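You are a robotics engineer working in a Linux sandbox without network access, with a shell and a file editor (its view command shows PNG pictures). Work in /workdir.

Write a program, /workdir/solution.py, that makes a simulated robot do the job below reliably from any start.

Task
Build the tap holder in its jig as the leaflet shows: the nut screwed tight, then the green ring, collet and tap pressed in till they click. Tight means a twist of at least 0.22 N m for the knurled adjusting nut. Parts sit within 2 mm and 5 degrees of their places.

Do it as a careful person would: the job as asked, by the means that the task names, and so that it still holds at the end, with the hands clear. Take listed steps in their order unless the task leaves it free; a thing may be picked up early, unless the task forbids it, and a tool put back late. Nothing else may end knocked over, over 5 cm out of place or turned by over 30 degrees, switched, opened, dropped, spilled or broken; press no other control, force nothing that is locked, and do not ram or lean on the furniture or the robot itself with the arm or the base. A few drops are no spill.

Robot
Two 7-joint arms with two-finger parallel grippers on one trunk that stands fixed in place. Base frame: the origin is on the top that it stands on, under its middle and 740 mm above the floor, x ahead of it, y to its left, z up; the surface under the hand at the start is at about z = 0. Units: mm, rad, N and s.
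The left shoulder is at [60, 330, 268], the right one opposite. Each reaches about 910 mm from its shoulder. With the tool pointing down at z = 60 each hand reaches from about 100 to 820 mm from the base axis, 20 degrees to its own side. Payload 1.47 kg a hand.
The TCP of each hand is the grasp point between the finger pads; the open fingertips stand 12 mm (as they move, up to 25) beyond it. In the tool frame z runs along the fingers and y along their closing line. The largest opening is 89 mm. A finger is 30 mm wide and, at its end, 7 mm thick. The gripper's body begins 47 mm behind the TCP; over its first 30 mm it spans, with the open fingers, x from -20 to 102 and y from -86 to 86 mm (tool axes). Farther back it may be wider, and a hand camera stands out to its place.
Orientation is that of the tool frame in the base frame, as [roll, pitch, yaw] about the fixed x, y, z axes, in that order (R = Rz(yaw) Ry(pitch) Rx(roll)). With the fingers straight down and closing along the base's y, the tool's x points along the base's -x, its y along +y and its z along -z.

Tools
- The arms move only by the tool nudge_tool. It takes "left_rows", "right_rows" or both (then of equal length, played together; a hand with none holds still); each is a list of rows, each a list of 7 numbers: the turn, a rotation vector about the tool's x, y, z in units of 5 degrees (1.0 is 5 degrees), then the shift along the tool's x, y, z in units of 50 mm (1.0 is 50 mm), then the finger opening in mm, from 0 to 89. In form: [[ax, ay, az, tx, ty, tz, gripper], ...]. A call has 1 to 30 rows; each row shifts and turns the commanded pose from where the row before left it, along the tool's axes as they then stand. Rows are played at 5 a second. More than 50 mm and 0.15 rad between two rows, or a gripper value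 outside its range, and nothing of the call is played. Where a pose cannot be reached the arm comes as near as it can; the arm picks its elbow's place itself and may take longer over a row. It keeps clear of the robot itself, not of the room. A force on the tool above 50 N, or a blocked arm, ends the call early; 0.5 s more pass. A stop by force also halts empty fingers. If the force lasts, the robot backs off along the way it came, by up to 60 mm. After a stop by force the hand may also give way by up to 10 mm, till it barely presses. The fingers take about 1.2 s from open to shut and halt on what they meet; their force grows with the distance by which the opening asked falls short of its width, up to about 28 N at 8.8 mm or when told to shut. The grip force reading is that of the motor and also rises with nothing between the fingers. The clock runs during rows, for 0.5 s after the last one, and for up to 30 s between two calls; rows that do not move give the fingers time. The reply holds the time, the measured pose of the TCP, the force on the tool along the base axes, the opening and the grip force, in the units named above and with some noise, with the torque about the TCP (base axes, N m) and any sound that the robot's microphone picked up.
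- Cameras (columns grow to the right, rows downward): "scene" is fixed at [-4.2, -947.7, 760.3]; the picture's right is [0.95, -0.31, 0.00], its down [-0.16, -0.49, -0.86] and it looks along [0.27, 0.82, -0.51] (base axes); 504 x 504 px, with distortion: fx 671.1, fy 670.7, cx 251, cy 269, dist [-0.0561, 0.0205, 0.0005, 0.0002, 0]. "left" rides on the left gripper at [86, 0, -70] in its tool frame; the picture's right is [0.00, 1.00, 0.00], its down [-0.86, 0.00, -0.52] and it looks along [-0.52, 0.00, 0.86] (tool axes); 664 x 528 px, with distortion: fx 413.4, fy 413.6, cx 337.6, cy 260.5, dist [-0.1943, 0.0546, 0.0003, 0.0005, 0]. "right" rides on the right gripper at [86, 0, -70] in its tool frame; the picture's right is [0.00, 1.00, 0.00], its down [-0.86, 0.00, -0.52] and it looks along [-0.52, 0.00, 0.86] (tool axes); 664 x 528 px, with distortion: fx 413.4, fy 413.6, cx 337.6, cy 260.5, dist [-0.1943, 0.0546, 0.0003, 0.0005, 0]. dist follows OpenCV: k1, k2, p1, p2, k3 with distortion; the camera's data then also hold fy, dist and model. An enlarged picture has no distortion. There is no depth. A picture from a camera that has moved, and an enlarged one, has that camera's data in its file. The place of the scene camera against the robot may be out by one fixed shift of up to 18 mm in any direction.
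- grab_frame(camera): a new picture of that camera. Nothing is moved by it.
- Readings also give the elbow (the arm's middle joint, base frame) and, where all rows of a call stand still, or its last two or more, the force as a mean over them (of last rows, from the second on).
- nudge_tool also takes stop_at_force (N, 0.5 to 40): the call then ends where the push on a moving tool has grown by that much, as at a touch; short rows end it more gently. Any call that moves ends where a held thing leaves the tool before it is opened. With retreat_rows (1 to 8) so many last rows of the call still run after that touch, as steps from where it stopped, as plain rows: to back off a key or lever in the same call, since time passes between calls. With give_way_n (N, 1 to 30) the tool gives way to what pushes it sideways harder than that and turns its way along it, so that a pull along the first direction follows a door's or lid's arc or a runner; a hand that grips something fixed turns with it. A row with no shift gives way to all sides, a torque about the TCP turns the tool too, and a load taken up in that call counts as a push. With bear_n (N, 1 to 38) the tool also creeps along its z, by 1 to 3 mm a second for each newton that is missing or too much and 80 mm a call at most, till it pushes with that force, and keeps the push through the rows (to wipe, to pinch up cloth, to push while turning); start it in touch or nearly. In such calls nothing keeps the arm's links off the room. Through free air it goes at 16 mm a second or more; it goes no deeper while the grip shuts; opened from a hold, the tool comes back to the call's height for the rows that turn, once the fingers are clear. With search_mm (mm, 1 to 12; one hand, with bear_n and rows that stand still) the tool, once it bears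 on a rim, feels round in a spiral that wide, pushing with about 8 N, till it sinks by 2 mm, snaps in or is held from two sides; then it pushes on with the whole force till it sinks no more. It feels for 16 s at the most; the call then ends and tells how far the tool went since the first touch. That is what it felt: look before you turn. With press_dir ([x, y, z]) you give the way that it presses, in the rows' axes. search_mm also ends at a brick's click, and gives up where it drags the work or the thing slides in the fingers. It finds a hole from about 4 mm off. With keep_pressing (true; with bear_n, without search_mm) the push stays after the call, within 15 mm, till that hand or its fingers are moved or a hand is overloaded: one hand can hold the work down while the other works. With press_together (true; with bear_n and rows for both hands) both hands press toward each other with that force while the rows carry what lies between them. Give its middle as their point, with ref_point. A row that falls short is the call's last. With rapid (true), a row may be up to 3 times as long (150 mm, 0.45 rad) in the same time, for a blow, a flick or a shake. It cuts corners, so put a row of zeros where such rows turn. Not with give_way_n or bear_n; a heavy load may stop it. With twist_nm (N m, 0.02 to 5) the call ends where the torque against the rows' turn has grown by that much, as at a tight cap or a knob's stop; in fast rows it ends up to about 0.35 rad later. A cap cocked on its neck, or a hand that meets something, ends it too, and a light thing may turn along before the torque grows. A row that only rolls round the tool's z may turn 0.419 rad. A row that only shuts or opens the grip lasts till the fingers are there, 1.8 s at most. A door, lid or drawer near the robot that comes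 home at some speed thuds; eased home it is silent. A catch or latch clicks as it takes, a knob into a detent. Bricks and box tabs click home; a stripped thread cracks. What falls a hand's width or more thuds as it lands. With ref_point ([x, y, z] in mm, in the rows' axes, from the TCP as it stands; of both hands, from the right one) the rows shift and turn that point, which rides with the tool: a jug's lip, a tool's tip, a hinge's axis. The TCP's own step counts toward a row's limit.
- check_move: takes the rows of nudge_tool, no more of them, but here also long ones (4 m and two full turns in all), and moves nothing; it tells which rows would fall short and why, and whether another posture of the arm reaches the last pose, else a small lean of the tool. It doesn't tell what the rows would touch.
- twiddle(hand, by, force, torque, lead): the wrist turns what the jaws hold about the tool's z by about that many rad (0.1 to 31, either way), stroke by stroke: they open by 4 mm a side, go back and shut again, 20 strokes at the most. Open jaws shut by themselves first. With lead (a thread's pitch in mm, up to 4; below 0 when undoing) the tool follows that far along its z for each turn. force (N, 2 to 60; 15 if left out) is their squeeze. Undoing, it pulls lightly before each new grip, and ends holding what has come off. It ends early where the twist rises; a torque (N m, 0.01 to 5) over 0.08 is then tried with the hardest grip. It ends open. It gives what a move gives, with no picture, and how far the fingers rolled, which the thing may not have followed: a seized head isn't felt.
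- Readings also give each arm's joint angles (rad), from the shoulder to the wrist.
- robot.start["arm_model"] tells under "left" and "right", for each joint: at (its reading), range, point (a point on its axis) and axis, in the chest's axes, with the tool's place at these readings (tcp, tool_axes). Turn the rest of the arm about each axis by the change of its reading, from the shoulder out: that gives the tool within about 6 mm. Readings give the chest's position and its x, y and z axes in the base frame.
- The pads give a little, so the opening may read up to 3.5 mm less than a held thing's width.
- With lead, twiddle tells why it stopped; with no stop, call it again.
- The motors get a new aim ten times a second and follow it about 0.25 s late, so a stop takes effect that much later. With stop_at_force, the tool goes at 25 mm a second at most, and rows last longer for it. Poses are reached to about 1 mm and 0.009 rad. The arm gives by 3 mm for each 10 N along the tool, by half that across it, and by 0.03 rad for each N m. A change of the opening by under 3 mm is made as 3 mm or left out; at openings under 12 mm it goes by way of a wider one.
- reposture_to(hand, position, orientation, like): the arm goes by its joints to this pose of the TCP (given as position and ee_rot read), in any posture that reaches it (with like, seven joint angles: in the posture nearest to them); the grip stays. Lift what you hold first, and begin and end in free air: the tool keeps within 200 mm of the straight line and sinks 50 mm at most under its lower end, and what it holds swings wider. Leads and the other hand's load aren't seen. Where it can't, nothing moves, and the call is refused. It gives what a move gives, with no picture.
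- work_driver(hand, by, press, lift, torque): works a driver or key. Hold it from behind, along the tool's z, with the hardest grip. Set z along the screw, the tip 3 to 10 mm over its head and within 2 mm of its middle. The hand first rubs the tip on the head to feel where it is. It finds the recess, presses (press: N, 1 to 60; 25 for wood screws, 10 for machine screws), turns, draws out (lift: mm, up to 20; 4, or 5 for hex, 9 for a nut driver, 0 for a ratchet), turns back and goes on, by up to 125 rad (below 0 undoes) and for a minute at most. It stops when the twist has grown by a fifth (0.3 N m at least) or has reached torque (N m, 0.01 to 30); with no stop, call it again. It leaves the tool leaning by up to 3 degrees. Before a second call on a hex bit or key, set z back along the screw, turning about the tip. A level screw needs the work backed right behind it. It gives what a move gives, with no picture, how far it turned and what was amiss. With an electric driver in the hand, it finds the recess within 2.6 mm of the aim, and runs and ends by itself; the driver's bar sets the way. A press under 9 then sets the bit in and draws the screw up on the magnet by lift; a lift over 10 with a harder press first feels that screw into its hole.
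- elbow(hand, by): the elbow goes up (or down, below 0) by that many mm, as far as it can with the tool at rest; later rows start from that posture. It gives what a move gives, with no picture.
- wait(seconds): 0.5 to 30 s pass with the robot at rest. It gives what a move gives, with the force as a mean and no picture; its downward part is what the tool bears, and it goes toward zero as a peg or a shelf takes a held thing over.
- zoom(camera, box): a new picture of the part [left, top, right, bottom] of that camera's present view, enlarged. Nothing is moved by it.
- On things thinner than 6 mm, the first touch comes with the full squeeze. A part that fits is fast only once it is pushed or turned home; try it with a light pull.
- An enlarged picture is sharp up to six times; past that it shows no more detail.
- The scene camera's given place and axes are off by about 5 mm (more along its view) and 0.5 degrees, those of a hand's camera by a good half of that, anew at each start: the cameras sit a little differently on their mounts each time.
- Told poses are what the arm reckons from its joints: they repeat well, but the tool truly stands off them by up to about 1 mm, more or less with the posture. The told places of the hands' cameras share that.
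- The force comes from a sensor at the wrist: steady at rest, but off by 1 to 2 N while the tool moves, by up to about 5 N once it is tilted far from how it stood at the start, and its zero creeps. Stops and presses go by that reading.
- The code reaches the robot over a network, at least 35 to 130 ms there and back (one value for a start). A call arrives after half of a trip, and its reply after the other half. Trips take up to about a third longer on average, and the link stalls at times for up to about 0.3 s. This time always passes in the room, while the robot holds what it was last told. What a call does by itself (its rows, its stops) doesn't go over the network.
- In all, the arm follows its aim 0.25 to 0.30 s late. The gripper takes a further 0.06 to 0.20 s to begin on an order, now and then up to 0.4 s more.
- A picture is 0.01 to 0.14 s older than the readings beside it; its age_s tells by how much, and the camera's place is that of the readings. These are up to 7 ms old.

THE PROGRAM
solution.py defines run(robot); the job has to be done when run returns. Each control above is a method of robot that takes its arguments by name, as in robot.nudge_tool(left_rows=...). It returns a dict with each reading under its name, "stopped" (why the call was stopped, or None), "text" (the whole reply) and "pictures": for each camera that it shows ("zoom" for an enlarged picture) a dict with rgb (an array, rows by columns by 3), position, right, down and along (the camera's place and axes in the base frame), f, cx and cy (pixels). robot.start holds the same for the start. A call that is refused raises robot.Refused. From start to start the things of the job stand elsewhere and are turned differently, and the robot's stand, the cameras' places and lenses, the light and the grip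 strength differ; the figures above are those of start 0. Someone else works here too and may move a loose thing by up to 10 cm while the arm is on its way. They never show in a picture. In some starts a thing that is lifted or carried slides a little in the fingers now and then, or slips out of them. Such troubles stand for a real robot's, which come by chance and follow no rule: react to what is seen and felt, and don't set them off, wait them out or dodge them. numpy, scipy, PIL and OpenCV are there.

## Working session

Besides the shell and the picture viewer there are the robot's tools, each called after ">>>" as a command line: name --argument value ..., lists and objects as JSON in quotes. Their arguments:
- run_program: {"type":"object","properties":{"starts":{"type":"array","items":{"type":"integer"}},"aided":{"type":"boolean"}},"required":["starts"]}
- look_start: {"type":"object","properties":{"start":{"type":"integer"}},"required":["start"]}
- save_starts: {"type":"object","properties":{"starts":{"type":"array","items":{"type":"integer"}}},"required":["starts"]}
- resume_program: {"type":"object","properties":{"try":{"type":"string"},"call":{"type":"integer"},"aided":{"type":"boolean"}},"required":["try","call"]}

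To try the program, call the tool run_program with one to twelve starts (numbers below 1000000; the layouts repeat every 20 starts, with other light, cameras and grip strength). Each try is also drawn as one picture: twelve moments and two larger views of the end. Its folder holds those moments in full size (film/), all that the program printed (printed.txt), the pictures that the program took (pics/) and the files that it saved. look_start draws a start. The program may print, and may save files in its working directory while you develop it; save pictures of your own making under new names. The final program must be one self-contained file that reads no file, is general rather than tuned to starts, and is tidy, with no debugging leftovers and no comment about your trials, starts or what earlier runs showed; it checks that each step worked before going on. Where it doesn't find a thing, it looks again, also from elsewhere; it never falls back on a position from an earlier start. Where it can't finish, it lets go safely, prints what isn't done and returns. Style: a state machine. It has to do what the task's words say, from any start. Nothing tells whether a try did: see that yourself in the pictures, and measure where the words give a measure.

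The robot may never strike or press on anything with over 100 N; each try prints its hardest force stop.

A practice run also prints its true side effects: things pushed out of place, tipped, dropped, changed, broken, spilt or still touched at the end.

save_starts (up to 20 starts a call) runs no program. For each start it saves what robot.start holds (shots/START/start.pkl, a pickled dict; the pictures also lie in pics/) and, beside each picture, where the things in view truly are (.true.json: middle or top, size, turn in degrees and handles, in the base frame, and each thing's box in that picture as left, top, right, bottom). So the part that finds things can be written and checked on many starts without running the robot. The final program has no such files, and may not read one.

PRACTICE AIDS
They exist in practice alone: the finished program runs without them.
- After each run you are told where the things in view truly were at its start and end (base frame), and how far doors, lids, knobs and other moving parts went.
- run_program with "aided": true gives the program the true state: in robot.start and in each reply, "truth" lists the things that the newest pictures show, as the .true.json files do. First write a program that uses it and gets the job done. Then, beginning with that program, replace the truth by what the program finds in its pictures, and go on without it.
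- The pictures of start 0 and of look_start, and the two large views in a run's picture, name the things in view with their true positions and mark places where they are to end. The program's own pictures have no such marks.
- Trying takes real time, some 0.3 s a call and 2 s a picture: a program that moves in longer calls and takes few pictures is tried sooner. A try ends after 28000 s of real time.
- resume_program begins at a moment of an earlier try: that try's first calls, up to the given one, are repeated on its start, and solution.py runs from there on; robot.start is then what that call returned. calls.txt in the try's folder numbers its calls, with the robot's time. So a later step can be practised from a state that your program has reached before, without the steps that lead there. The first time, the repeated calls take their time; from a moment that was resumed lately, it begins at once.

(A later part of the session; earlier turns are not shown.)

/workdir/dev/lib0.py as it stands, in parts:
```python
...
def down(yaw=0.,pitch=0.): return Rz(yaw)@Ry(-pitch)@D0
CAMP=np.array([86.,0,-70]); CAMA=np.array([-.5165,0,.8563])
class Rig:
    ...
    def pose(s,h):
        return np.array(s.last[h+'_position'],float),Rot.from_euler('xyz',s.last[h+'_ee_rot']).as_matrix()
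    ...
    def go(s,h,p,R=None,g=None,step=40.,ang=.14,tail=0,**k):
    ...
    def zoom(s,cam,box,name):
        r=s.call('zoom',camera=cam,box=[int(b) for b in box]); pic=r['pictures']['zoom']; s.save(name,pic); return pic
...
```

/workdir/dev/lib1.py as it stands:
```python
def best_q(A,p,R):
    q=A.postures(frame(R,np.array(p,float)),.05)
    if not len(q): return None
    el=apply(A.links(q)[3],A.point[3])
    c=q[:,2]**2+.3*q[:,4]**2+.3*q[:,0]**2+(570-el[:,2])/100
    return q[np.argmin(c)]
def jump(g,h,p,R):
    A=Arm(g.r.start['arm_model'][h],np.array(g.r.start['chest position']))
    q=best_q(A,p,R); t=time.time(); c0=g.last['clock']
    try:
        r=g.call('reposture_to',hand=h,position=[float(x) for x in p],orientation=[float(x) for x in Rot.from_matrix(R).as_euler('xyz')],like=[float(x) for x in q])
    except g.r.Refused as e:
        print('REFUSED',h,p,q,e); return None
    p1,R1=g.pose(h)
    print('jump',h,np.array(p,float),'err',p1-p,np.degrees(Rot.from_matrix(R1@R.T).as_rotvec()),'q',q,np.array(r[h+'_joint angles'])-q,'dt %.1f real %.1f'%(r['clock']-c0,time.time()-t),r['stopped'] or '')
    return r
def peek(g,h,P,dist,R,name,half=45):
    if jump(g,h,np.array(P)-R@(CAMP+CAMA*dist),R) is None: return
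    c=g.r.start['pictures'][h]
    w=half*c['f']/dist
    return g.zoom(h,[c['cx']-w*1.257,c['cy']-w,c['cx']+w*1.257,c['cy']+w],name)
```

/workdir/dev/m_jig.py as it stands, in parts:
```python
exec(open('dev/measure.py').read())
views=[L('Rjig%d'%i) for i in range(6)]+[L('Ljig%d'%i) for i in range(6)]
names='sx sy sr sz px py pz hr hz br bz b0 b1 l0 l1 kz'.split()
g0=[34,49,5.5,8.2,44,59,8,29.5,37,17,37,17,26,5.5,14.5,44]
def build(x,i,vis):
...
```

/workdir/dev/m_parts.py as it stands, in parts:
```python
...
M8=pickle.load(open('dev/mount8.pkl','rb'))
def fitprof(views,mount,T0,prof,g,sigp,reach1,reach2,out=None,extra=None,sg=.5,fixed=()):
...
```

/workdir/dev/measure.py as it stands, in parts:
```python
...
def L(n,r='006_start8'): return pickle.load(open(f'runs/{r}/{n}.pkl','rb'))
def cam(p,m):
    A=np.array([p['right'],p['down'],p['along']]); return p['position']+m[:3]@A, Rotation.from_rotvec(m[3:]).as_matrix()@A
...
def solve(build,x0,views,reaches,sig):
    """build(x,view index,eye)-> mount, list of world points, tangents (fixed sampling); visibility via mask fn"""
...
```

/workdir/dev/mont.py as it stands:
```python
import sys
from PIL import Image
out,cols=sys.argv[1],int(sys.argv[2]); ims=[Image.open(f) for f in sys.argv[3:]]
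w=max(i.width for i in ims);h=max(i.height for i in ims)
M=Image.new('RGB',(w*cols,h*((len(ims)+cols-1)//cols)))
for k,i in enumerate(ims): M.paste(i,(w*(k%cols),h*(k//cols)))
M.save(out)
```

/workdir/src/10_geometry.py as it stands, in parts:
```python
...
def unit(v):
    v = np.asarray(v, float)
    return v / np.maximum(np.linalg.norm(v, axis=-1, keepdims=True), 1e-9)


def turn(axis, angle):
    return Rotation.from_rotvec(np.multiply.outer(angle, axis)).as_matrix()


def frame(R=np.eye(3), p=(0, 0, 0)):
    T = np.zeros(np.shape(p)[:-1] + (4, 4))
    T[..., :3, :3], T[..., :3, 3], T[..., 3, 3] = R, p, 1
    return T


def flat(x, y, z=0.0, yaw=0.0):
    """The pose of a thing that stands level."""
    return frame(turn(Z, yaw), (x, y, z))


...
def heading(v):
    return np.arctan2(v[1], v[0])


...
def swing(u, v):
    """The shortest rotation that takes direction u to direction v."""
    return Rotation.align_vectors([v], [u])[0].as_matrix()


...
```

View /workdir/view/a.png

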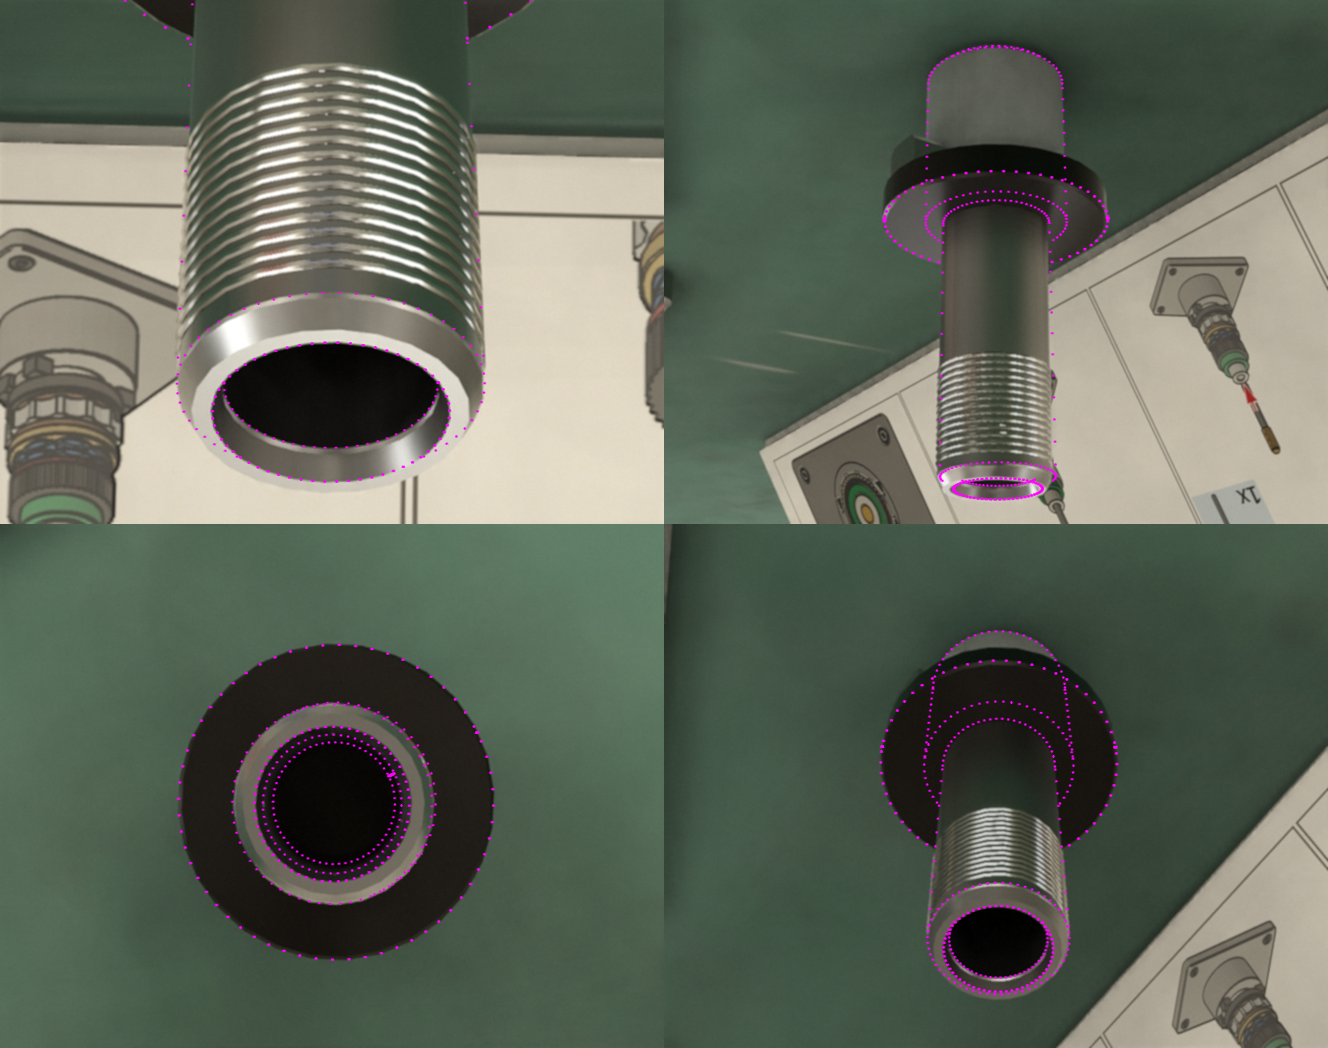

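```bash
cd /workdir; cat > dev/m2.py <<'E'
__name__='x'
exec(open('dev/m_parts.py').read())
fitprof([L('body%d'%i) for i in (1,2,3,4)],M8[6:],flat(425.75,208.2,0,deg(-4)),
   '[(0,0),(c0,0),(rb,z1),(rb,f0),(rf,f0),(rf,f1),(rs,f1),(rs,z2),(c1,top),(c2,top),(ri,z3),(ri,70),(0,70)]',
   dict(c0=13.5,rb=15.4,z1=1.8,f0=31.3,rf=24.4,f1=37.3,rs=11.5,z2=93.6,c1=10.3,top=96,c2=8.9,ri=8.05,z3=93.4),[3,3,1e-3,1e-5,1e-5,1e-5],[6,4],[6,5,4,3,2],None,fixed=('top',),sg=1)
# lug from body2 clicks
p=L('body2'); C,A=cam(p,M8[6:])
def ray(p,m,u,v):
    C,A=cam(p,m); return C,np.array([(u-p['cx'])/p['f'],(v-p['cy'])/p['f'],1])@A
for n,(u,v,R) in dict(a=(893-664,152,24.4),b=(900-664,140,24.4),c=(912-664,135,24.4),d=(893-664,175,24.4)).items():
    C,d=ray(p,M8[6:],u,v); c=C[:2]-[425.75,208.2]; t=np.roots([d[:2]@d[:2],2*c@d[:2],c@c-R*R]); P=C+d*t.real.min(); print(n,P,np.degrees(heading(P-[425.75,208.2,0])))
print('thread start')
p=L('body1')
for n,(u,v) in dict(t0=(332,64),t1=(332,268)).items():
    C,d=ray(p,M8[6:],u,v); c=C[:2]-[425.75,208.2]; t=np.roots([d[:2]@d[:2],2*c@d[:2],c@c-11.6**2]); print(n,C+d*t.real.min())
ring='[(ri,z0),(ro,z0),(ro,z1),(ri,z1)]'
fitprof([L('fric'),L('rboard')],M8[6:],flat(286.5,270,20),ring,dict(ri=12,ro=22,z0=0,z1=4),[3,3,1e-3,1e-5,1e-5,1e-5],[15,10,6],[6,4,3],fixed=('z0',))
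fitprof([L('slip'),L('rboard')],M8[6:],flat(331.5,125,20),ring,dict(ri=12,ro=22,z0=0,z1=3),[3,3,1e-3,1e-5,1e-5,1e-5],[15,10,6],[6,4,3],fixed=('z0',))
fitprof([L('drive'),L('drive2')],M8[6:],flat(236.5,175,20),ring,dict(ri=12,ro=24,z0=0,z1=9),[3,3,1e-3,1e-5,1e-5,1e-5],[15,10,6],[6,4,3],fixed=('z0',))
fitprof([L('wave'),L('rboard')],M8[6:],flat(308.5,198,20),ring,dict(ri=12,ro=21,z0=0,z1=4),[3,3,1e-3,1e-5,1e-5,1e-5],[15,10,6],[6,4,3],fixed=('z0',))
E
python3 dev/m2.py
cat > dev/m_jig0.py <<'E'
s=open('dev/m_jig.py').read()
s=s.replace("views=[L('Rjig%d'%i) for i in range(6)]+[L('Ljig%d'%i) for i in range(6)]","views=[L(n,'004_start0') for n in ('jig_top','jig_a','jig_b')]")
s=s.replace("g0=[34,49,5.5,8.2,44,59,8,29.5,37,17,37,17,26,5.5,14.5,44]","g0=[34,49,5.35,10.2,44,59,10,29.4,38,17.3,38,17.25,25.95,5.5,14.35,45.9]")
s=s[:s.index('# rough')]+'''
x0=np.r_[np.zeros(12),349.5,99,0,0,0,0,0,0,g0]
sig=np.r_[[3,3,5,.006,.006,.006]*2,[5,5,1e-4,.05]*2,[1e-3]*16]
x=solve(build,x0,views,[20,15,10,6,4,3,2],sig); print(x[:3],np.degrees(x[3:6]),x[12:16]); pickle.dump(x[:6],open('dev/mount0.pkl','wb'))
'''
exec(s)
E
python3 dev/m_jig0.py
cat > dev/m3.py <<'E'
__name__='x'
exec(open('dev/m_parts.py').read())
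M0=pickle.load(open('dev/mount0.pkl','rb')); K=lambda n:L(n,'004_start0')
def onz(p,u,v,z):
    C,A=cam(p,M0); d=np.array([(u-p['cx'])/p['f'],(v-p['cy'])/p['f'],1])@A; return C+d*(z-C[2])/d[2]
p=K('collet_top'); a=onz(p,303,122,21); b=onz(p,344,420,21); print(a,b)
T=frame(swing(Z,unit(a-b)),b)
fitprof([K('collet_top'),K('collet_a'),K('tap_a')],M0,T,'[(0,0),(c0,0),(rs,z1),(rs,z2),(rh,z2),(rh,z3),(c1,top),(c2,top),(ri,z4),(ri,5),(0,5)]',dict(c0=6.7,rs=7.8,z1=2,z2=17,rh=11,z3=28.4,c1=10.4,top=29,c2=6,ri=4.7,z4=27.5),[3,3,2,.1,.1,.1],[20,15,10,6],[8,6,4,3],'view/a.png')
ring='[(ri,z0),(ro,z0),(ro,z2),(c1,z1),(c2,z1),(ri,z2)]'
fitprof([K('nut_top'),K('nut_a')],M0,flat(324,-68,20),ring,dict(ri=11.3,ro=21.7,z0=0,z1=12,z2=11.3,c1=21.6,c2=11.9),[3,3,1e-3,1e-5,1e-5,1e-5],[15,10,6],[6,4,3],fixed=('z0',))
fitprof([K('plate_a'),K('wave_a')],M0,flat(297,-139,20),ring,dict(ri=11.8,ro=23.5,z0=0,z1=5,z2=4.4,c1=22.9,c2=12.4),[3,3,1e-3,1e-5,1e-5,1e-5],[15,10,6],[6,4,3],fixed=('z0',))
T=frame(turn(Y,deg(-22)),(295.8,59,6.4))
fitprof([K('green_a'),K('jig_top'),K('jig_b')],M0,T,'[(ri,z0),(ro,z0),(ro,z2),(c1,z1),(c2,z1),(ri,z2)]',dict(ri=11.8,ro=17.5,z0=0,z1=10,z2=9.4,c1=16.9,c2=12.4),[3,3,2,.1,.1,.1],[20,15,10,6],[6,4,3],fixed=('z0',))
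fitprof([K('tap_a')],M0,flat(342,-237,10),'[(0,0),(rs,0),(rs,z1),(rt,z1),(rt,z2),(c,top),(0,top)]',dict(rs=4.7,z1=57,rt=6,z2=83.5,c=4.7,top=85),[3,3,1e-3,.03,.03,1e-5],[20,15,10,6],[12,8,6,4,3],'view/b.png',fixed=('top',),sg=2)
E
python3 dev/m3.py
```

```text
median err 0.7219337735261071
median err 0.46161102726100667
[425.71 208.2    0.  ] [0. 0. 0.] [ 0.08 -0.42  0.28  0.01 -0.34  0.09  0.06 -0.17] {'c0': 12.83, 'rb': 15.57, 'z1': 1.87, 'f0': 31.15, 'rf': 24.39, 'f1': 37.25, 'rs': 11.66, 'z2': 93.58, 'c1': 10.39, 'top': 96.0, 'c2': 8.86, 'ri': 8.0, 'z3': 93.4}
a [401.43 206.22  24.97] -175.35407398538499
b [401.4  209.72  23.77] 176.4246139951996
c [402.09 214.18  24.6 ] 165.82413835969695
d [401.4  206.68  30.79] -176.42657954146634
thread start
t0 [414.15 208.52  71.52]
t1 [414.15 208.43  91.8 ]
median err 0.7489176229597561
median err 0.26570457149748716
[286.54 269.4   20.  ] [0. 0. 0.] [-0.01  0.19  0.09 -0.04] {'ri': 11.85, 'ro': 21.97, 'z0': 0.0, 'z1': 3.17}
median err 1.1468573074875068
median err 0.3423889162753091
[331.39 123.78  20.  ] [0. 0. 0.] [-0.46 -0.06  0.12  0.47] {'ri': 11.89, 'ro': 21.98, 'z0': 0.0, 'z1': 1.9}
median err 1.1237896524507365
median err 0.22164449052553198
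[236.48 174.28  20.  ] [-0. -0. -0.] [-0.04 -0.12  0.04  0.12] {'ri': 11.87, 'ro': 24.67, 'z0': -0.0, 'z1': 9.12}
median err 0.5863580536876769
median err 0.32576605919375434
[309.02 196.65  20.  ] [-0. -0.  0.] [-0.18 -0.22 -0.08  0.25] {'ri': 11.85, 'ro': 20.99, 'z0': 0.0, 'z1': 3.67}
median err 0.4269556102129861
[-1.98  0.35 -0.88] [ 0.15 -0.73  0.8 ] [350.21 100.15   0.     0.02]
[ 344.33 -208.1    21.  ] [ 373.31 -203.7    21.  ]
median err 0.7397535356896933
median err 0.2710090270198871
[ 372.65 -203.35   20.87] [-1.02  0.    1.5 ] [-0.09 -0.38  0.25 -0.04  0.1   0.2 ] {'c0': 6.42, 'rs': 7.79, 'z1': 1.99, 'z2': 17.08, 'rh': 11.16, 'z3': 28.55, 'c1': 10.69, 'top': 29.08, 'c2': 5.84, 'ri': 4.75, 'z4': 28.02}
median err 1.71458384820962
median err 0.6548210732972134
[324.51 -68.64  20.  ] [ 0. -0. -0.] [ 0.24  0.04 -0.23 -0.14] {'ri': 11.2, 'ro': 21.81, 'z0': 0.0, 'z1': 11.97, 'z2': 11.19, 'c1': 21.49, 'c2': 11.94}
median err 0.6470517845647263
median err 0.26416089919456787
[ 297.74 -139.88   20.  ] [-0.  0.  0.] [ 0.24 -0.17 -0.24  0.33] {'ri': 11.87, 'ro': 23.39, 'z0': 0.0, 'z1': 4.62, 'z2': 4.01, 'c1': 22.92, 'c2': 12.5}
median err 0.6726877314062687
median err 0.2520817318994839
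[296.56  58.27   6.38] [ 0.82  0.14 -0.34] [-0.16  0.35  0.31  0.04  0.32 -0.26] {'ri': 11.94, 'ro': 17.52, 'z0': 0.0, 'z1': 9.17, 'z2': 8.34, 'c1': 17.05, 'c2': 12.47}
median err 1.558368274597218
median err 0.6224010319570872
[ 338.08 -233.06   10.  ] [ 2.11  1.07 -0.  ] [ 0. -0.] {'rs': 4.41, 'z1': 58.97, 'rt': 5.7, 'z2': 83.54, 'c': 5.01, 'top': 85.0}
```

View /workdir/view/a.png

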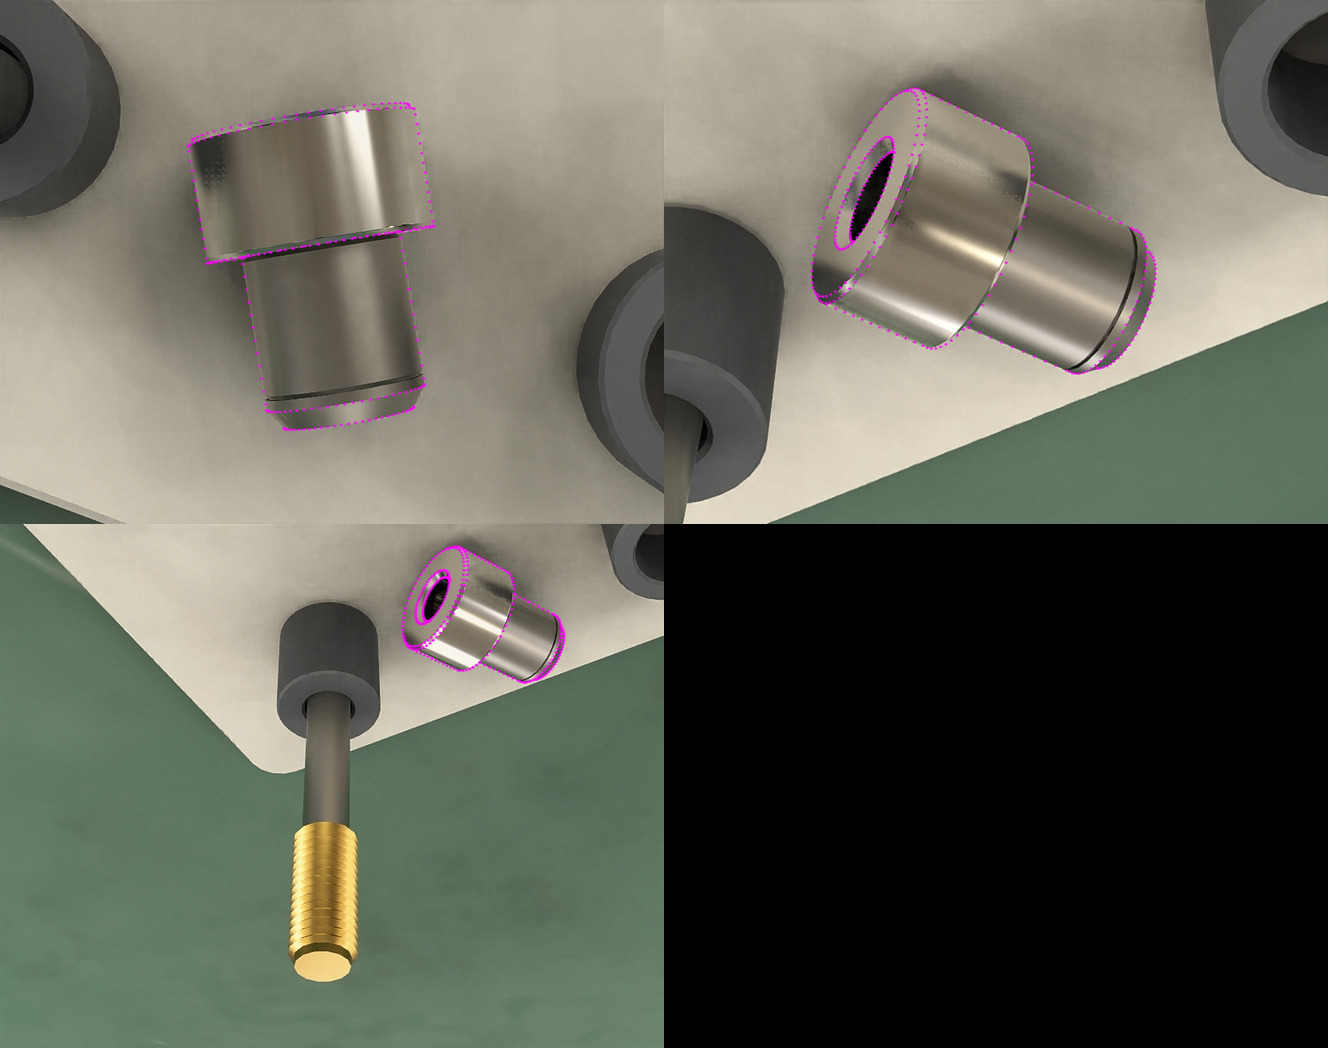

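```bash
cd /workdir; cat > dev/e5.py <<'E'
def run(robot):
    g=Rig(robot)
    d=np.radians
    V=down(0,d(-31))
    for h,o,s in (('left','right',1),('right','left',-1)):
        p,R=g.pose(o); g.go(o,[p[0],p[1],420])
        jump(g,o,[150,-680*s,400],down(d(180)))
        p,R=g.pose(h); g.go(h,[p[0],p[1],420])
        for k,y in enumerate((320,100)):
            if jump(g,h,np.array([400,y*s,520])-V@CAMP,V): 
                z=g.zoom(h,[0,0,664,528],'sv_%s%d'%(h,k)); print({a:b for a,b in z.items() if a!='rgb'},z['rgb'].shape)
    pickle.dump(robot.start['truth'],open('truth.pkl','wb'))
E
cat dev/lib0.py dev/kin.py dev/lib1.py dev/e5.py > solution.py
```

```text
(no output)
```

>>> run_program --starts '[20,21,22,23]' --aided true

```text
start 20: the program ran to its end; ended at 21 s after 14 calls; force stops 0; side effects: none; picture: runs/007_start20/film.png
truly, at the start (base frame, mm): holder body middle [489.0, 120.0, 24.0], turned 89.0 degrees; friction disc middle [293.0, 355.0, 22.0], turned -83.0 degrees; drive ring middle [227.0, 270.0, 25.0], turned -83.0 degrees; friction disc middle [218.0, 346.0, 22.0], turned -83.0 degrees; pressure plate middle [297.0, -139.0, 23.0], turned -111.0 degrees; wave spring middle [302.0, 279.0, 23.0], turned -83.0 degrees; wave spring middle [271.0, -210.0, 23.0], turned -111.0 degrees; slip washer middle [311.0, 204.0, 22.0], turned -83.0 degrees; knurled adjusting nut middle [324.0, -68.0, 26.0], turned -111.0 degrees; size ring middle [294.0, 59.0, 11.0], turned 108.0 degrees; tap collet middle [358.0, -205.0, 21.0], turned 9.0 degrees; machine tap middle [342.0, -237.0, 53.0], turned -111.0 degrees; leaflet middle [596.0, 279.0, 133.0], turned -78.0 degrees; ring board middle [265.0, 275.0, 13.0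], turned -83.0 degrees; fittings board middle [333.0, -153.0, 16.0], turned -111.0 degrees
truly, at the end (base frame, mm): holder body middle [489.0, 120.0, 24.0], turned 89.0 degrees; friction disc middle [293.0, 355.0, 22.0], turned -83.0 degrees; drive ring middle [227.0, 270.0, 25.0], turned -83.0 degrees; friction disc middle [218.0, 346.0, 22.0], turned -83.0 degrees; pressure plate middle [297.0, -139.0, 23.0], turned -111.0 degrees; wave spring middle [302.0, 279.0, 23.0], turned -83.0 degrees; wave spring middle [271.0, -210.0, 23.0], turned -111.0 degrees; slip washer middle [311.0, 204.0, 22.0], turned -83.0 degrees; knurled adjusting nut middle [324.0, -68.0, 26.0], turned -111.0 degrees; size ring middle [294.0, 59.0, 11.0], turned 108.0 degrees; tap collet middle [358.0, -205.0, 21.0], turned 9.0 degrees; machine tap middle [342.0, -237.0, 53.0], turned -111.0 degrees; fittings board middle [333.0, -153.0, 16.0], turned -111.0 degrees
go right [461.1 -48.2 420. ] err [-0.2 -0.2 -0.4] [0. 0. 0.] F [-0.1, 0.0, 0.2] w 88.8 t 1.6
jump right [ 150. -680.  400.] err [-1.4  0.1 -0.5] [ 0.02 -0.4  -0.29] q [-0.92 -0.38 -0.3   1.91 -0.11  1.6  -1.2 ] [-0.   -0.   -0.    0.    0.01 -0.    0.  ] dt 2.4 real 1.5 
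go left [445.8 295.3 420. ] err [-0.8  0.4  0.3] [ 0.   -0.11 -0.  ] F [-0.2, 0.2, 0.1] w 88.8 t 5.4
jump left [437.66 320.   415.71] err [0.24 0.3  0.49] [-0.13 -0.   -0.13] q [-0.64  0.28  0.84  1.23 -0.11  2.25 -2.95] [ 0.01 -0.   -0.02 -0.    0.01  0.   -0.01] dt 3.2 real 2.2 
{'position': array([400.4, 322. , 521. ]), 'right': array([ 0.,  1., -0.]), 'down': array([ 1., -0.,  0.]), 'along': array([ 0., -0., -1.]), 'f': 339.9, 'cx': 338.6, 'cy': 258.5, 'age_s': 0.029} (524, 664, 3)
jump left [437.66 100.   415.71] err [-0.16 -0.8  -0.51] [0.27 0.11 0.04] q [ 0.38  0.43  0.04  0.93  0.25  2.27 -2.6 ] [-0.02  0.    0.03 -0.   -0.01  0.    0.01] dt 2.2 real 1.2 
{'position': array([400. ,  99.8, 520.4]), 'right': array([0., 1., 0.]), 'down': array([ 1., -0.,  0.]), 'along': array([ 0.,  0., -1.]), 'f': 339.9, 'cx': 338.6, 'cy': 258.5, 'age_s': 0.028} (524, 664, 3)
go left [437.5  99.2 420. ] err [0.4 0.7 0.6] [-0.1  -0.11 -0.06] F [-0.1, 0.0, 0.1] w 88.8 t 11.9
jump left [150. 680. 400.] err [ 1.4 -0.4  0.3] [-0.02  0.   -0.11] q [-0.92 -0.39 -0.3   1.91 -0.11  1.6  -1.2 ] [ 0.01 -0.   -0.01 -0.   -0.    0.    0.01] dt 3.1 real 1.7 
go right [ 150.1 -679.9  420. ] err [-0.1 -0.1  0.3] [0. 0. 0.] F [-0.3, -0.1, 0.0] w 88.8 t 15.8
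jump right [ 437.66 -320.    415.71] err [ 0.54  0.3  -0.11] [-0.08 -0.    0.07] q [-0.64  0.27  0.84  1.23 -0.11  2.25 -2.95] [ 0.01 -0.   -0.02 -0.    0.   -0.   -0.  ] dt 2.8 real 1.9 
{'position': array([ 400.9, -319.7,  520. ]), 'right': array([ 0.,  1., -0.]), 'down': array([ 1., -0.,  0.]), 'along': array([ 0., -0., -1.]), 'f': 339.9, 'cx': 338.6, 'cy': 258.5, 'age_s': 0.019} (524, 664, 3)
jump right [ 437.66 -100.    415.71] err [-0.66  0.2  -0.11] [-0.18  0.11  0.08] q [ 0.38  0.43  0.04  0.93  0.26  2.27 -2.6 ] [-0.01  0.    0.03 -0.   -0.01  0.    0.01] dt 2.3 real 1.2 
{'position': array([ 400.2, -100. ,  520. ]), 'right': array([-0.,  1., -0.]), 'down': array([1., 0., 0.]), 'along': array([ 0., -0., -1.]), 'f': 339.9, 'cx': 338.6, 'cy': 258.5, 'age_s': 0.048} (524, 664, 3)

start 21: the program ran to its end; ended at 22 s after 14 calls; force stops 0; side effects: none; picture: runs/007_start21/film.png
truly, at the start (base frame, mm): holder body middle [217.0, -25.0, 48.0], turned -139.0 degrees; friction disc middle [329.0, 234.0, 22.0], turned -79.0 degrees; drive ring middle [269.0, 145.0, 25.0], turned -79.0 degrees; friction disc middle [254.0, 219.0, 22.0], turned -79.0 degrees; pressure plate middle [327.0, -231.0, 23.0], turned -89.0 degrees; wave spring middle [343.0, 159.0, 23.0], turned -79.0 degrees; wave spring middle [328.0, -307.0, 23.0], turned -89.0 degrees; slip washer middle [358.0, 85.0, 22.0], turned -79.0 degrees; knurled adjusting nut middle [326.0, -156.0, 26.0], turned -89.0 degrees; size ring middle [352.0, -403.0, 5.0], turned -80.0 degrees; tap collet middle [204.0, -352.0, 11.0], turned 116.0 degrees; machine tap middle [404.0, -306.0, 53.0], turned -89.0 degrees; leaflet middle [616.0, -5.0, 133.0], turned -90.0 degrees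; fittings board middle [365.0, -231.0, 16.0], turned -89.0 degrees; ring board middle [306.0, 152.0, 13.0], turned -79.0 degrees; tap box middle [670.0, -470.0, 11.0], turned -86.0 degrees
truly, at the end (base frame, mm): holder body middle [217.0, -25.0, 48.0], turned -139.0 degrees; friction disc middle [329.0, 234.0, 22.0], turned -79.0 degrees; drive ring middle [269.0, 145.0, 25.0], turned -79.0 degrees; friction disc middle [254.0, 219.0, 22.0], turned -79.0 degrees; pressure plate middle [327.0, -231.0, 23.0], turned -89.0 degrees; wave spring middle [343.0, 159.0, 23.0], turned -79.0 degrees; wave spring middle [328.0, -307.0, 23.0], turned -89.0 degrees; slip washer middle [358.0, 85.0, 22.0], turned -79.0 degrees; knurled adjusting nut middle [326.0, -156.0, 26.0], turned -89.0 degrees; size ring middle [352.0, -403.0, 5.0], turned -80.0 degrees; tap collet middle [204.0, -352.0, 11.0], turned 116.0 degrees; machine tap middle [404.0, -306.0, 53.0], turned -89.0 degrees; leaflet middle [616.0, -5.0, 133.0], turned -90.0 degrees; fittings board middle [365.0, -231.0, 16.0], turned -89.0 degrees
go right [ 421.1 -328.3  420. ] err [-1.2 -0.3  0.5] [-0.   -0.11  0.  ] F [0.1, 0.0, 0.1] w 88.9 t 1.4
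jump right [ 150. -680.  400.] err [-0.4  0.  -0.1] [-0.03 -0.11  0.11] q [-0.92 -0.39 -0.3   1.91 -0.11  1.6  -1.2 ] [ 0.03 -0.   -0.02  0.   -0.01 -0.    0.01] dt 5.3 real 2.7 
go left [494.7  29.9 420. ] err [-0.1  0.1 -1.1] [0. 0. 0.] F [0.0, 0.1, -0.3] w 88.9 t 8.1
jump left [437.66 320.   415.71] err [ 0.24  0.4  -0.11] [ 0.03 -0.    0.07] q [-0.64  0.28  0.83  1.23 -0.11  2.25 -2.95] [ 0.01 -0.   -0.02 -0.    0.   -0.   -0.  ] dt 1.8 real 1.1 
{'position': array([400.1, 321.2, 520.4]), 'right': array([-0.,  1., -0.]), 'down': array([1., 0., 0.]), 'along': array([ 0., -0., -1.]), 'f': 339.9, 'cx': 338.6, 'cy': 258.5, 'age_s': 0.048} (524, 664, 3)
jump left [437.66 100.   415.71] err [-0.36 -0.1   0.39] [-0.08 -0.12  0.25] q [ 0.38  0.43  0.04  0.93  0.25  2.27 -2.6 ] [-0.02 -0.    0.03  0.01 -0.   -0.    0.01] dt 2.2 real 1.2 
{'position': array([399.7, 100.7, 520.7]), 'right': array([-0.,  1., -0.]), 'down': array([1., 0., 0.]), 'along': array([ 0., -0., -1.]), 'f': 339.9, 'cx': 338.6, 'cy': 258.5, 'age_s': 0.02} (524, 664, 3)
go left [437.3  99.9 420. ] err [ 0.3  0.4 -0.9] [-0.1   0.11 -0.06] F [0.3, 0.1, 0.4] w 88.9 t 13.2
jump left [150. 680. 400.] err [ 2.1  0.  -0.1] [ 0.09 -0.    0.  ] q [-0.92 -0.39 -0.3   1.91 -0.11  1.6  -1.2 ] [ 0.    0.    0.    0.   -0.   -0.    0.01] dt 3.2 real 1.8 
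go right [ 150.2 -680.   420. ] err [-0.1 -0.2 -0.1] [0. 0. 0.] F [0.1, -0.1, 0.1] w 88.9 t 17.2
jump right [ 437.66 -320.    415.71] err [ 0.24 -0.1  -0.21] [0.18 0.23 0.16] q [-0.64  0.28  0.83  1.23 -0.11  2.25 -2.95] [ 0.01  0.   -0.02 -0.    0.    0.   -0.01] dt 2.8 real 1.8 
{'position': array([ 401.3, -320.7,  519.7]), 'right': array([-0.,  1.,  0.]), 'down': array([ 1.,  0., -0.]), 'along': array([-0.,  0., -1.]), 'f': 339.9, 'cx': 338.6, 'cy': 258.5, 'age_s': 0.048} (524, 664, 3)
jump right [ 437.66 -100.    415.71] err [-0.36  0.5  -0.01] [-0.18 -0.06  0.01] q [ 0.38  0.43  0.04  0.93  0.26  2.27 -2.6 ] [-0.01 -0.    0.02  0.01 -0.01 -0.01  0.01] dt 2.2 real 1.2 
{'position': array([399.9, -99.6, 519.9]), 'right': array([ 0.,  1., -0.]), 'down': array([ 1., -0.,  0.]), 'along': array([ 0., -0., -1.]), 'f': 339.9, 'cx': 338.6, 'cy': 258.5, 'age_s': 0.033} (524, 664, 3)

start 22: the program ran to its end; ended at 20 s after 14 calls; force stops 0; side effects: none; picture: runs/007_start22/film.png
truly, at the start (base frame, mm): holder body middle [137.0, 107.0, 48.0], turned 16.0 degrees; friction disc middle [328.0, 233.0, 22.0], turned -78.0 degrees; drive ring middle [269.0, 144.0, 25.0], turned -78.0 degrees; friction disc middle [254.0, 218.0, 22.0], turned -78.0 degrees; pressure plate middle [201.0, -319.0, 23.0], turned -93.0 degrees; wave spring middle [343.0, 159.0, 23.0], turned -78.0 degrees; wave spring middle [198.0, -395.0, 23.0], turned -93.0 degrees; slip washer middle [359.0, 85.0, 22.0], turned -78.0 degrees; knurled adjusting nut middle [205.0, -243.0, 26.0], turned -93.0 degrees; size ring middle [393.0, -122.0, 5.0], turned 61.0 degrees; tap collet middle [303.0, -431.0, 20.0], turned 131.0 degrees; machine tap middle [274.0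, -398.0, 53.0], turned -93.0 degrees; leaflet middle [540.0, -76.0, 133.0], turned -91.0 degrees; ring board middle [306.0, 151.0, 13.0], turned -78.0 degrees; fittings board middle [239.0, -321.0, 16.0], turned -93.0 degrees
truly, at the end (base frame, mm): holder body middle [137.0, 107.0, 48.0], turned 16.0 degrees; friction disc middle [328.0, 233.0, 22.0], turned -78.0 degrees; drive ring middle [269.0, 144.0, 25.0], turned -78.0 degrees; friction disc middle [254.0, 218.0, 22.0], turned -78.0 degrees; pressure plate middle [201.0, -319.0, 23.0], turned -93.0 degrees; wave spring middle [343.0, 159.0, 23.0], turned -78.0 degrees; wave spring middle [198.0, -395.0, 23.0], turned -93.0 degrees; slip washer middle [359.0, 85.0, 22.0], turned -78.0 degrees; knurled adjusting nut middle [205.0, -243.0, 26.0], turned -93.0 degrees; size ring middle [393.0, -122.0, 5.0], turned 61.0 degrees; tap collet middle [303.0, -431.0, 20.0], turned 131.0 degrees; machine tap middle [274.0, -398.0, 53.0], turned -93.0 degrees; leaflet middle [540.0, -76.0, 133.0], turned -91.0 degrees
go right [ 400.  -232.5  420. ] err [-0.2  0.2  0.3] [-0.   -0.    0.06] F [-0.3, 0.0, 0.2] w 88.7 t 1.3
jump right [ 150. -680.  400.] err [-0.4 -0.1 -0.3] [-0.09 -0.11 -0.  ] q [-0.92 -0.39 -0.3   1.91 -0.11  1.6  -1.2 ] [-0. -0.  0.  0.  0. -0. -0.] dt 3.4 real 2.2 
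go left [390.2  30.2 420. ] err [-0.4  0.2 -0.5] [0. 0. 0.] F [-0.4, -0.3, 0.1] w 88.7 t 5.9
jump left [437.66 320.   415.71] err [ 0.04 -0.2   0.49] [-0.08 -0.    0.14] q [-0.64  0.28  0.83  1.23 -0.11  2.25 -2.95] [ 0.02 -0.   -0.02 -0.    0.01  0.   -0.  ] dt 2.1 real 1.6 
{'position': array([399.9, 320.5, 521. ]), 'right': array([-0.,  1., -0.]), 'down': array([1., 0., 0.]), 'along': array([ 0., -0., -1.]), 'f': 339.9, 'cx': 338.6, 'cy': 258.5, 'age_s': 0.03} (524, 664, 3)
jump left [437.66 100.   415.71] err [ 0.24 -0.5   0.19] [-0.08  0.17  0.01] q [ 0.38  0.43  0.04  0.93  0.26  2.27 -2.6 ] [-0.02  0.01  0.03 -0.01 -0.    0.    0.01] dt 2.2 real 1.2 
{'position': array([400.5, 100.6, 520.8]), 'right': array([-0.,  1., -0.]), 'down': array([ 1.,  0., -0.]), 'along': array([-0., -0., -1.]), 'f': 339.9, 'cx': 338.6, 'cy': 258.5, 'age_s': 0.051} (524, 664, 3)
go left [437.9  99.5 420. ] err [0.2 0.2 0. ] [-0.2   0.06  0.12] F [0.3, -0.3, -0.5] w 88.7 t 11.3
jump left [150. 680. 400.] err [ 1.5 -0.5 -0.2] [ 0.09 -0.11 -0.06] q [-0.92 -0.39 -0.3   1.91 -0.11  1.6  -1.2 ] [ 0. -0.  0.  0.  0. -0.  0.] dt 3.1 real 1.9 
go right [ 150.2 -680.1  420. ] err [-0.2  0.1  0. ] [0. 0. 0.] F [-0.1, 0.2, 0.4] w 88.7 t 15.2
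jump right [ 437.66 -320.    415.71] err [-0.06  0.    0.19] [ 0.18 -0.   -0.01] q [-0.64  0.28  0.84  1.23 -0.11  2.25 -2.95] [ 0.05 -0.01 -0.07 -0.    0.01 -0.   -0.02] dt 2.7 real 1.6 
{'position': array([ 400.4, -320.5,  520.6]), 'right': array([-0.,  1.,  0.]), 'down': array([1., 0., 0.]), 'along': array([ 0.,  0., -1.]), 'f': 339.9, 'cx': 338.6, 'cy': 258.5, 'age_s': 0.022} (524, 664, 3)
jump right [ 437.66 -100.    415.71] err [0.04 0.5  0.49] [-0.03 -0.12 -0.07] q [ 0.38  0.43  0.04  0.93  0.25  2.27 -2.6 ] [-0.01  0.    0.02 -0.   -0.01 -0.    0.01] dt 2.2 real 1.3 
{'position': array([400.4, -99.9, 520.4]), 'right': array([ 0.,  1., -0.]), 'down': array([ 1., -0.,  0.]), 'along': array([ 0., -0., -1.]), 'f': 339.9, 'cx': 338.6, 'cy': 258.5, 'age_s': 0.03} (524, 664, 3)

start 23: the program ran to its end; ended at 24 s after 14 calls; force stops 0; side effects: none; picture: runs/007_start23/film.png
truly, at the start (base frame, mm): holder body middle [168.0, 168.0, 48.0], turned -26.0 degrees; friction disc middle [431.0, 375.0, 22.0], turned -90.0 degrees; drive ring middle [355.0, 299.0, 25.0], turned -90.0 degrees; friction disc middle [355.0, 375.0, 22.0], turned -90.0 degrees; pressure plate middle [231.0, -191.0, 23.0], turned -75.0 degrees; wave spring middle [431.0, 299.0, 23.0], turned -90.0 degrees; wave spring middle [251.0, -264.0, 23.0], turned -75.0 degrees; slip washer middle [430.0, 223.0, 22.0], turned -90.0 degrees; knurled adjusting nut middle [212.0, -117.0, 26.0], turned -75.0 degrees; size ring middle [227.0, 47.0, 5.0], turned -85.0 degrees; tap collet middle [256.0, -72.0, 21.0], turned 151.0 degrees; machine tap middle [324.0, -245.0, 53.0], turned -75.0 degrees; ring board middle [393.0, 299.0, 13.0], turned -90.0 degrees; leaflet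 middle [635.0, 170.0, 133.0], turned -77.0 degrees; fittings board middle [268.0, -181.0, 16.0], turned -75.0 degrees
truly, at the end (base frame, mm): holder body middle [168.0, 168.0, 48.0], turned -26.0 degrees; friction disc middle [431.0, 375.0, 22.0], turned -90.0 degrees; drive ring middle [355.0, 299.0, 25.0], turned -90.0 degrees; friction disc middle [355.0, 375.0, 22.0], turned -90.0 degrees; pressure plate middle [231.0, -191.0, 23.0], turned -75.0 degrees; wave spring middle [431.0, 299.0, 23.0], turned -90.0 degrees; wave spring middle [251.0, -264.0, 23.0], turned -75.0 degrees; slip washer middle [430.0, 223.0, 22.0], turned -90.0 degrees; knurled adjusting nut middle [212.0, -117.0, 26.0], turned -75.0 degrees; size ring middle [227.0, 47.0, 5.0], turned -85.0 degrees; tap collet middle [256.0, -72.0, 21.0], turned 151.0 degrees; machine tap middle [324.0, -245.0, 53.0], turned -75.0 degrees
go right [462.4 -22.  420. ] err [-0.2 -0.1 -0.8] [ 0.   -0.    0.13] F [-0.1, -0.1, -0.3] w 88.8 t 1.1
jump right [ 150. -680.  400.] err [-1.6  0.3 -0.6] [-0.09  0.   -0.11] q [-0.92 -0.38 -0.3   1.91 -0.11  1.6  -1.2 ] [-0.   -0.    0.    0.01 -0.   -0.   -0.  ] dt 2.4 real 1.4 
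go left [356.5 295.1 420. ] err [-0.1  0.7  0.4] [-0.   -0.11  0.  ] F [-0.2, -0.1, -0.1] w 88.8 t 4.8
jump left [437.66 320.   415.71] err [0.34 0.1  0.29] [-0.08  0.23  0.25] q [-0.64  0.28  0.83  1.23 -0.11  2.25 -2.95] [ 0.01  0.   -0.01 -0.01  0.    0.    0.  ] dt 7.2 real 3.9 
{'position': array([400.6, 320.9, 521.1]), 'right': array([-0.,  1., -0.]), 'down': array([ 1.,  0., -0.]), 'along': array([-0., -0., -1.]), 'f': 339.9, 'cx': 338.6, 'cy': 258.5, 'age_s': 0.018} (524, 664, 3)
jump left [437.66 100.   415.71] err [ 0.14  0.2  -0.61] [0.03 0.11 0.07] q [ 0.38  0.43  0.04  0.93  0.25  2.27 -2.6 ] [-0.02 -0.    0.04  0.   -0.01 -0.    0.01] dt 2.3 real 1.2 
{'position': array([400.2, 100.8, 520.4]), 'right': array([-0.,  1., -0.]), 'down': array([1., 0., 0.]), 'along': array([ 0., -0., -1.]), 'f': 339.9, 'cx': 338.6, 'cy': 258.5, 'age_s': 0.015} (524, 664, 3)
go left [437.8 100.2 420. ] err [-0.3 -0.2  0.5] [-0.11 -0.11  0.06] F [-0.1, 0.0, -0.1] w 88.8 t 15.5
jump left [150. 680. 400.] err [-1.2 -0.3  0. ] [ 0.09 -0.11  0.29] q [-0.92 -0.38 -0.3   1.91 -0.11  1.6  -1.2 ] [ 0. -0. -0.  0. -0. -0.  0.] dt 2.4 real 1.4 
go right [ 150.3 -680.3  420. ] err [-0.2  0.2 -0.4] [0. 0. 0.] F [0.0, -0.1, -0.2] w 88.8 t 18.8
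jump right [ 437.66 -320.    415.71] err [0.44 0.6  0.09] [ 0.08 -0.17  0.33] q [-0.64  0.28  0.83  1.23 -0.11  2.25 -2.95] [ 0.03 -0.01 -0.05  0.    0.01 -0.   -0.02] dt 2.8 real 1.6 
{'position': array([ 400.1, -320.1,  520.2]), 'right': array([-0.01,  1.  ,  0.  ]), 'down': array([1.  , 0.01, 0.01]), 'along': array([ 0.01,  0.  , -1.  ]), 'f': 339.9, 'cx': 338.6, 'cy': 258.5, 'age_s': 0.02} (524, 664, 3)
jump right [ 437.66 -100.    415.71] err [-0.36  0.   -0.11] [-0.08 -0.   -0.16] q [ 0.38  0.43  0.04  0.93  0.26  2.27 -2.6 ] [-0.03 -0.    0.04  0.01 -0.01 -0.    0.01] dt 2.3 real 1.2 
{'position': array([400. , -99.8, 520.1]), 'right': array([ 0.,  1., -0.]), 'down': array([ 1., -0.,  0.]), 'along': array([ 0., -0., -1.]), 'f': 339.9, 'cx': 338.6, 'cy': 258.5, 'age_s': 0.04} (524, 664, 3)
```

```bash
cd /workdir; ls runs; cat runs/*_start2[01]/printed.txt | sed -e 's/err .*q \[/q [/' | cut -c1-300;  python3 dev/mont.py view/a.png 4 runs/*_start20/sv_*.png runs/*_start22/sv_*.png
```

```text
002_start1
003_start0
004_start0
005_start8
006_start8
007_start20
007_start21
007_start22
007_start23
go right [461.1 -48.2 420. ] err [-0.2 -0.2 -0.4] [0. 0. 0.] F [-0.1, 0.0, 0.2] w 88.8 t 1.6
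jump right [ 150. -680.  400.] q [-0.92 -0.38 -0.3   1.91 -0.11  1.6  -1.2 ] [-0.   -0.   -0.    0.    0.01 -0.    0.  ] dt 2.4 real 1.5 
go left [445.8 295.3 420. ] err [-0.8  0.4  0.3] [ 0.   -0.11 -0.  ] F [-0.2, 0.2, 0.1] w 88.8 t 5.4
jump left [437.66 320.   415.71] q [-0.64  0.28  0.84  1.23 -0.11  2.25 -2.95] [ 0.01 -0.   -0.02 -0.    0.01  0.   -0.01] dt 3.2 real 2.2 
{'position': array([400.4, 322. , 521. ]), 'right': array([ 0.,  1., -0.]), 'down': array([ 1., -0.,  0.]), 'along': array([ 0., -0., -1.]), 'f': 339.9, 'cx': 338.6, 'cy': 258.5, 'age_s': 0.029} (524, 664, 3)
jump left [437.66 100.   415.71] q [ 0.38  0.43  0.04  0.93  0.25  2.27 -2.6 ] [-0.02  0.    0.03 -0.   -0.01  0.    0.01] dt 2.2 real 1.2 
{'position': array([400. ,  99.8, 520.4]), 'right': array([0., 1., 0.]), 'down': array([ 1., -0.,  0.]), 'along': array([ 0.,  0., -1.]), 'f': 339.9, 'cx': 338.6, 'cy': 258.5, 'age_s': 0.028} (524, 664, 3)
go left [437.5  99.2 420. ] err [0.4 0.7 0.6] [-0.1  -0.11 -0.06] F [-0.1, 0.0, 0.1] w 88.8 t 11.9
jump left [150. 680. 400.] q [-0.92 -0.39 -0.3   1.91 -0.11  1.6  -1.2 ] [ 0.01 -0.   -0.01 -0.   -0.    0.    0.01] dt 3.1 real 1.7 
go right [ 150.1 -679.9  420. ] err [-0.1 -0.1  0.3] [0. 0. 0.] F [-0.3, -0.1, 0.0] w 88.8 t 15.8
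jump right [ 437.66 -320.    415.71] q [-0.64  0.27  0.84  1.23 -0.11  2.25 -2.95] [ 0.01 -0.   -0.02 -0.    0.   -0.   -0.  ] dt 2.8 real 1.9 
{'position': array([ 400.9, -319.7,  520. ]), 'right': array([ 0.,  1., -0.]), 'down': array([ 1., -0.,  0.]), 'along': array([ 0., -0., -1.]), 'f': 339.9, 'cx': 338.6, 'cy': 258.5, 'age_s': 0.019} (524, 664, 3)
jump right [ 437.66 -100.    415.71] q [ 0.38  0.43  0.04  0.93  0.26  2.27 -2.6 ] [-0.01  0.    0.03 -0.   -0.01  0.    0.01] dt 2.3 real 1.2 
{'position': array([ 400.2, -100. ,  520. ]), 'right': array([-0.,  1., -0.]), 'down': array([1., 0., 0.]), 'along': array([ 0., -0., -1.]), 'f': 339.9, 'cx': 338.6, 'cy': 258.5, 'age_s': 0.048} (524, 664, 3)
go right [ 421.1 -328.3  420. ] err [-1.2 -0.3  0.5] [-0.   -0.11  0.  ] F [0.1, 0.0, 0.1] w 88.9 t 1.4
jump right [ 150. -680.  400.] q [-0.92 -0.39 -0.3   1.91 -0.11  1.6  -1.2 ] [ 0.03 -0.   -0.02  0.   -0.01 -0.    0.01] dt 5.3 real 2.7 
go left [494.7  29.9 420. ] err [-0.1  0.1 -1.1] [0. 0. 0.] F [0.0, 0.1, -0.3] w 88.9 t 8.1
jump left [437.66 320.   415.71] q [-0.64  0.28  0.83  1.23 -0.11  2.25 -2.95] [ 0.01 -0.   -0.02 -0.    0.   -0.   -0.  ] dt 1.8 real 1.1 
{'position': array([400.1, 321.2, 520.4]), 'right': array([-0.,  1., -0.]), 'down': array([1., 0., 0.]), 'along': array([ 0., -0., -1.]), 'f': 339.9, 'cx': 338.6, 'cy': 258.5, 'age_s': 0.048} (524, 664, 3)
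jump left [437.66 100.   415.71] q [ 0.38  0.43  0.04  0.93  0.25  2.27 -2.6 ] [-0.02 -0.    0.03  0.01 -0.   -0.    0.01] dt 2.2 real 1.2 
{'position': array([399.7, 100.7, 520.7]), 'right': array([-0.,  1., -0.]), 'down': array([1., 0., 0.]), 'along': array([ 0., -0., -1.]), 'f': 339.9, 'cx': 338.6, 'cy': 258.5, 'age_s': 0.02} (524, 664, 3)
go left [437.3  99.9 420. ] err [ 0.3  0.4 -0.9] [-0.1   0.11 -0.06] F [0.3, 0.1, 0.4] w 88.9 t 13.2
jump left [150. 680. 400.] q [-0.92 -0.39 -0.3   1.91 -0.11  1.6  -1.2 ] [ 0.    0.    0.    0.   -0.   -0.    0.01] dt 3.2 real 1.8 
go right [ 150.2 -680.   420. ] err [-0.1 -0.2 -0.1] [0. 0. 0.] F [0.1, -0.1, 0.1] w 88.9 t 17.2
jump right [ 437.66 -320.    415.71] q [-0.64  0.28  0.83  1.23 -0.11  2.25 -2.95] [ 0.01  0.   -0.02 -0.    0.    0.   -0.01] dt 2.8 real 1.8 
{'position': array([ 401.3, -320.7,  519.7]), 'right': array([-0.,  1.,  0.]), 'down': array([ 1.,  0., -0.]), 'along': array([-0.,  0., -1.]), 'f': 339.9, 'cx': 338.6, 'cy': 258.5, 'age_s': 0.048} (524, 664, 3)
jump right [ 437.66 -100.    415.71] q [ 0.38  0.43  0.04  0.93  0.26  2.27 -2.6 ] [-0.01 -0.    0.02  0.01 -0.01 -0.01  0.01] dt 2.2 real 1.2 
{'position': array([399.9, -99.6, 519.9]), 'right': array([ 0.,  1., -0.]), 'down': array([ 1., -0.,  0.]), 'along': array([ 0., -0., -1.]), 'f': 339.9, 'cx': 338.6, 'cy': 258.5, 'age_s': 0.033} (524, 664, 3)
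```

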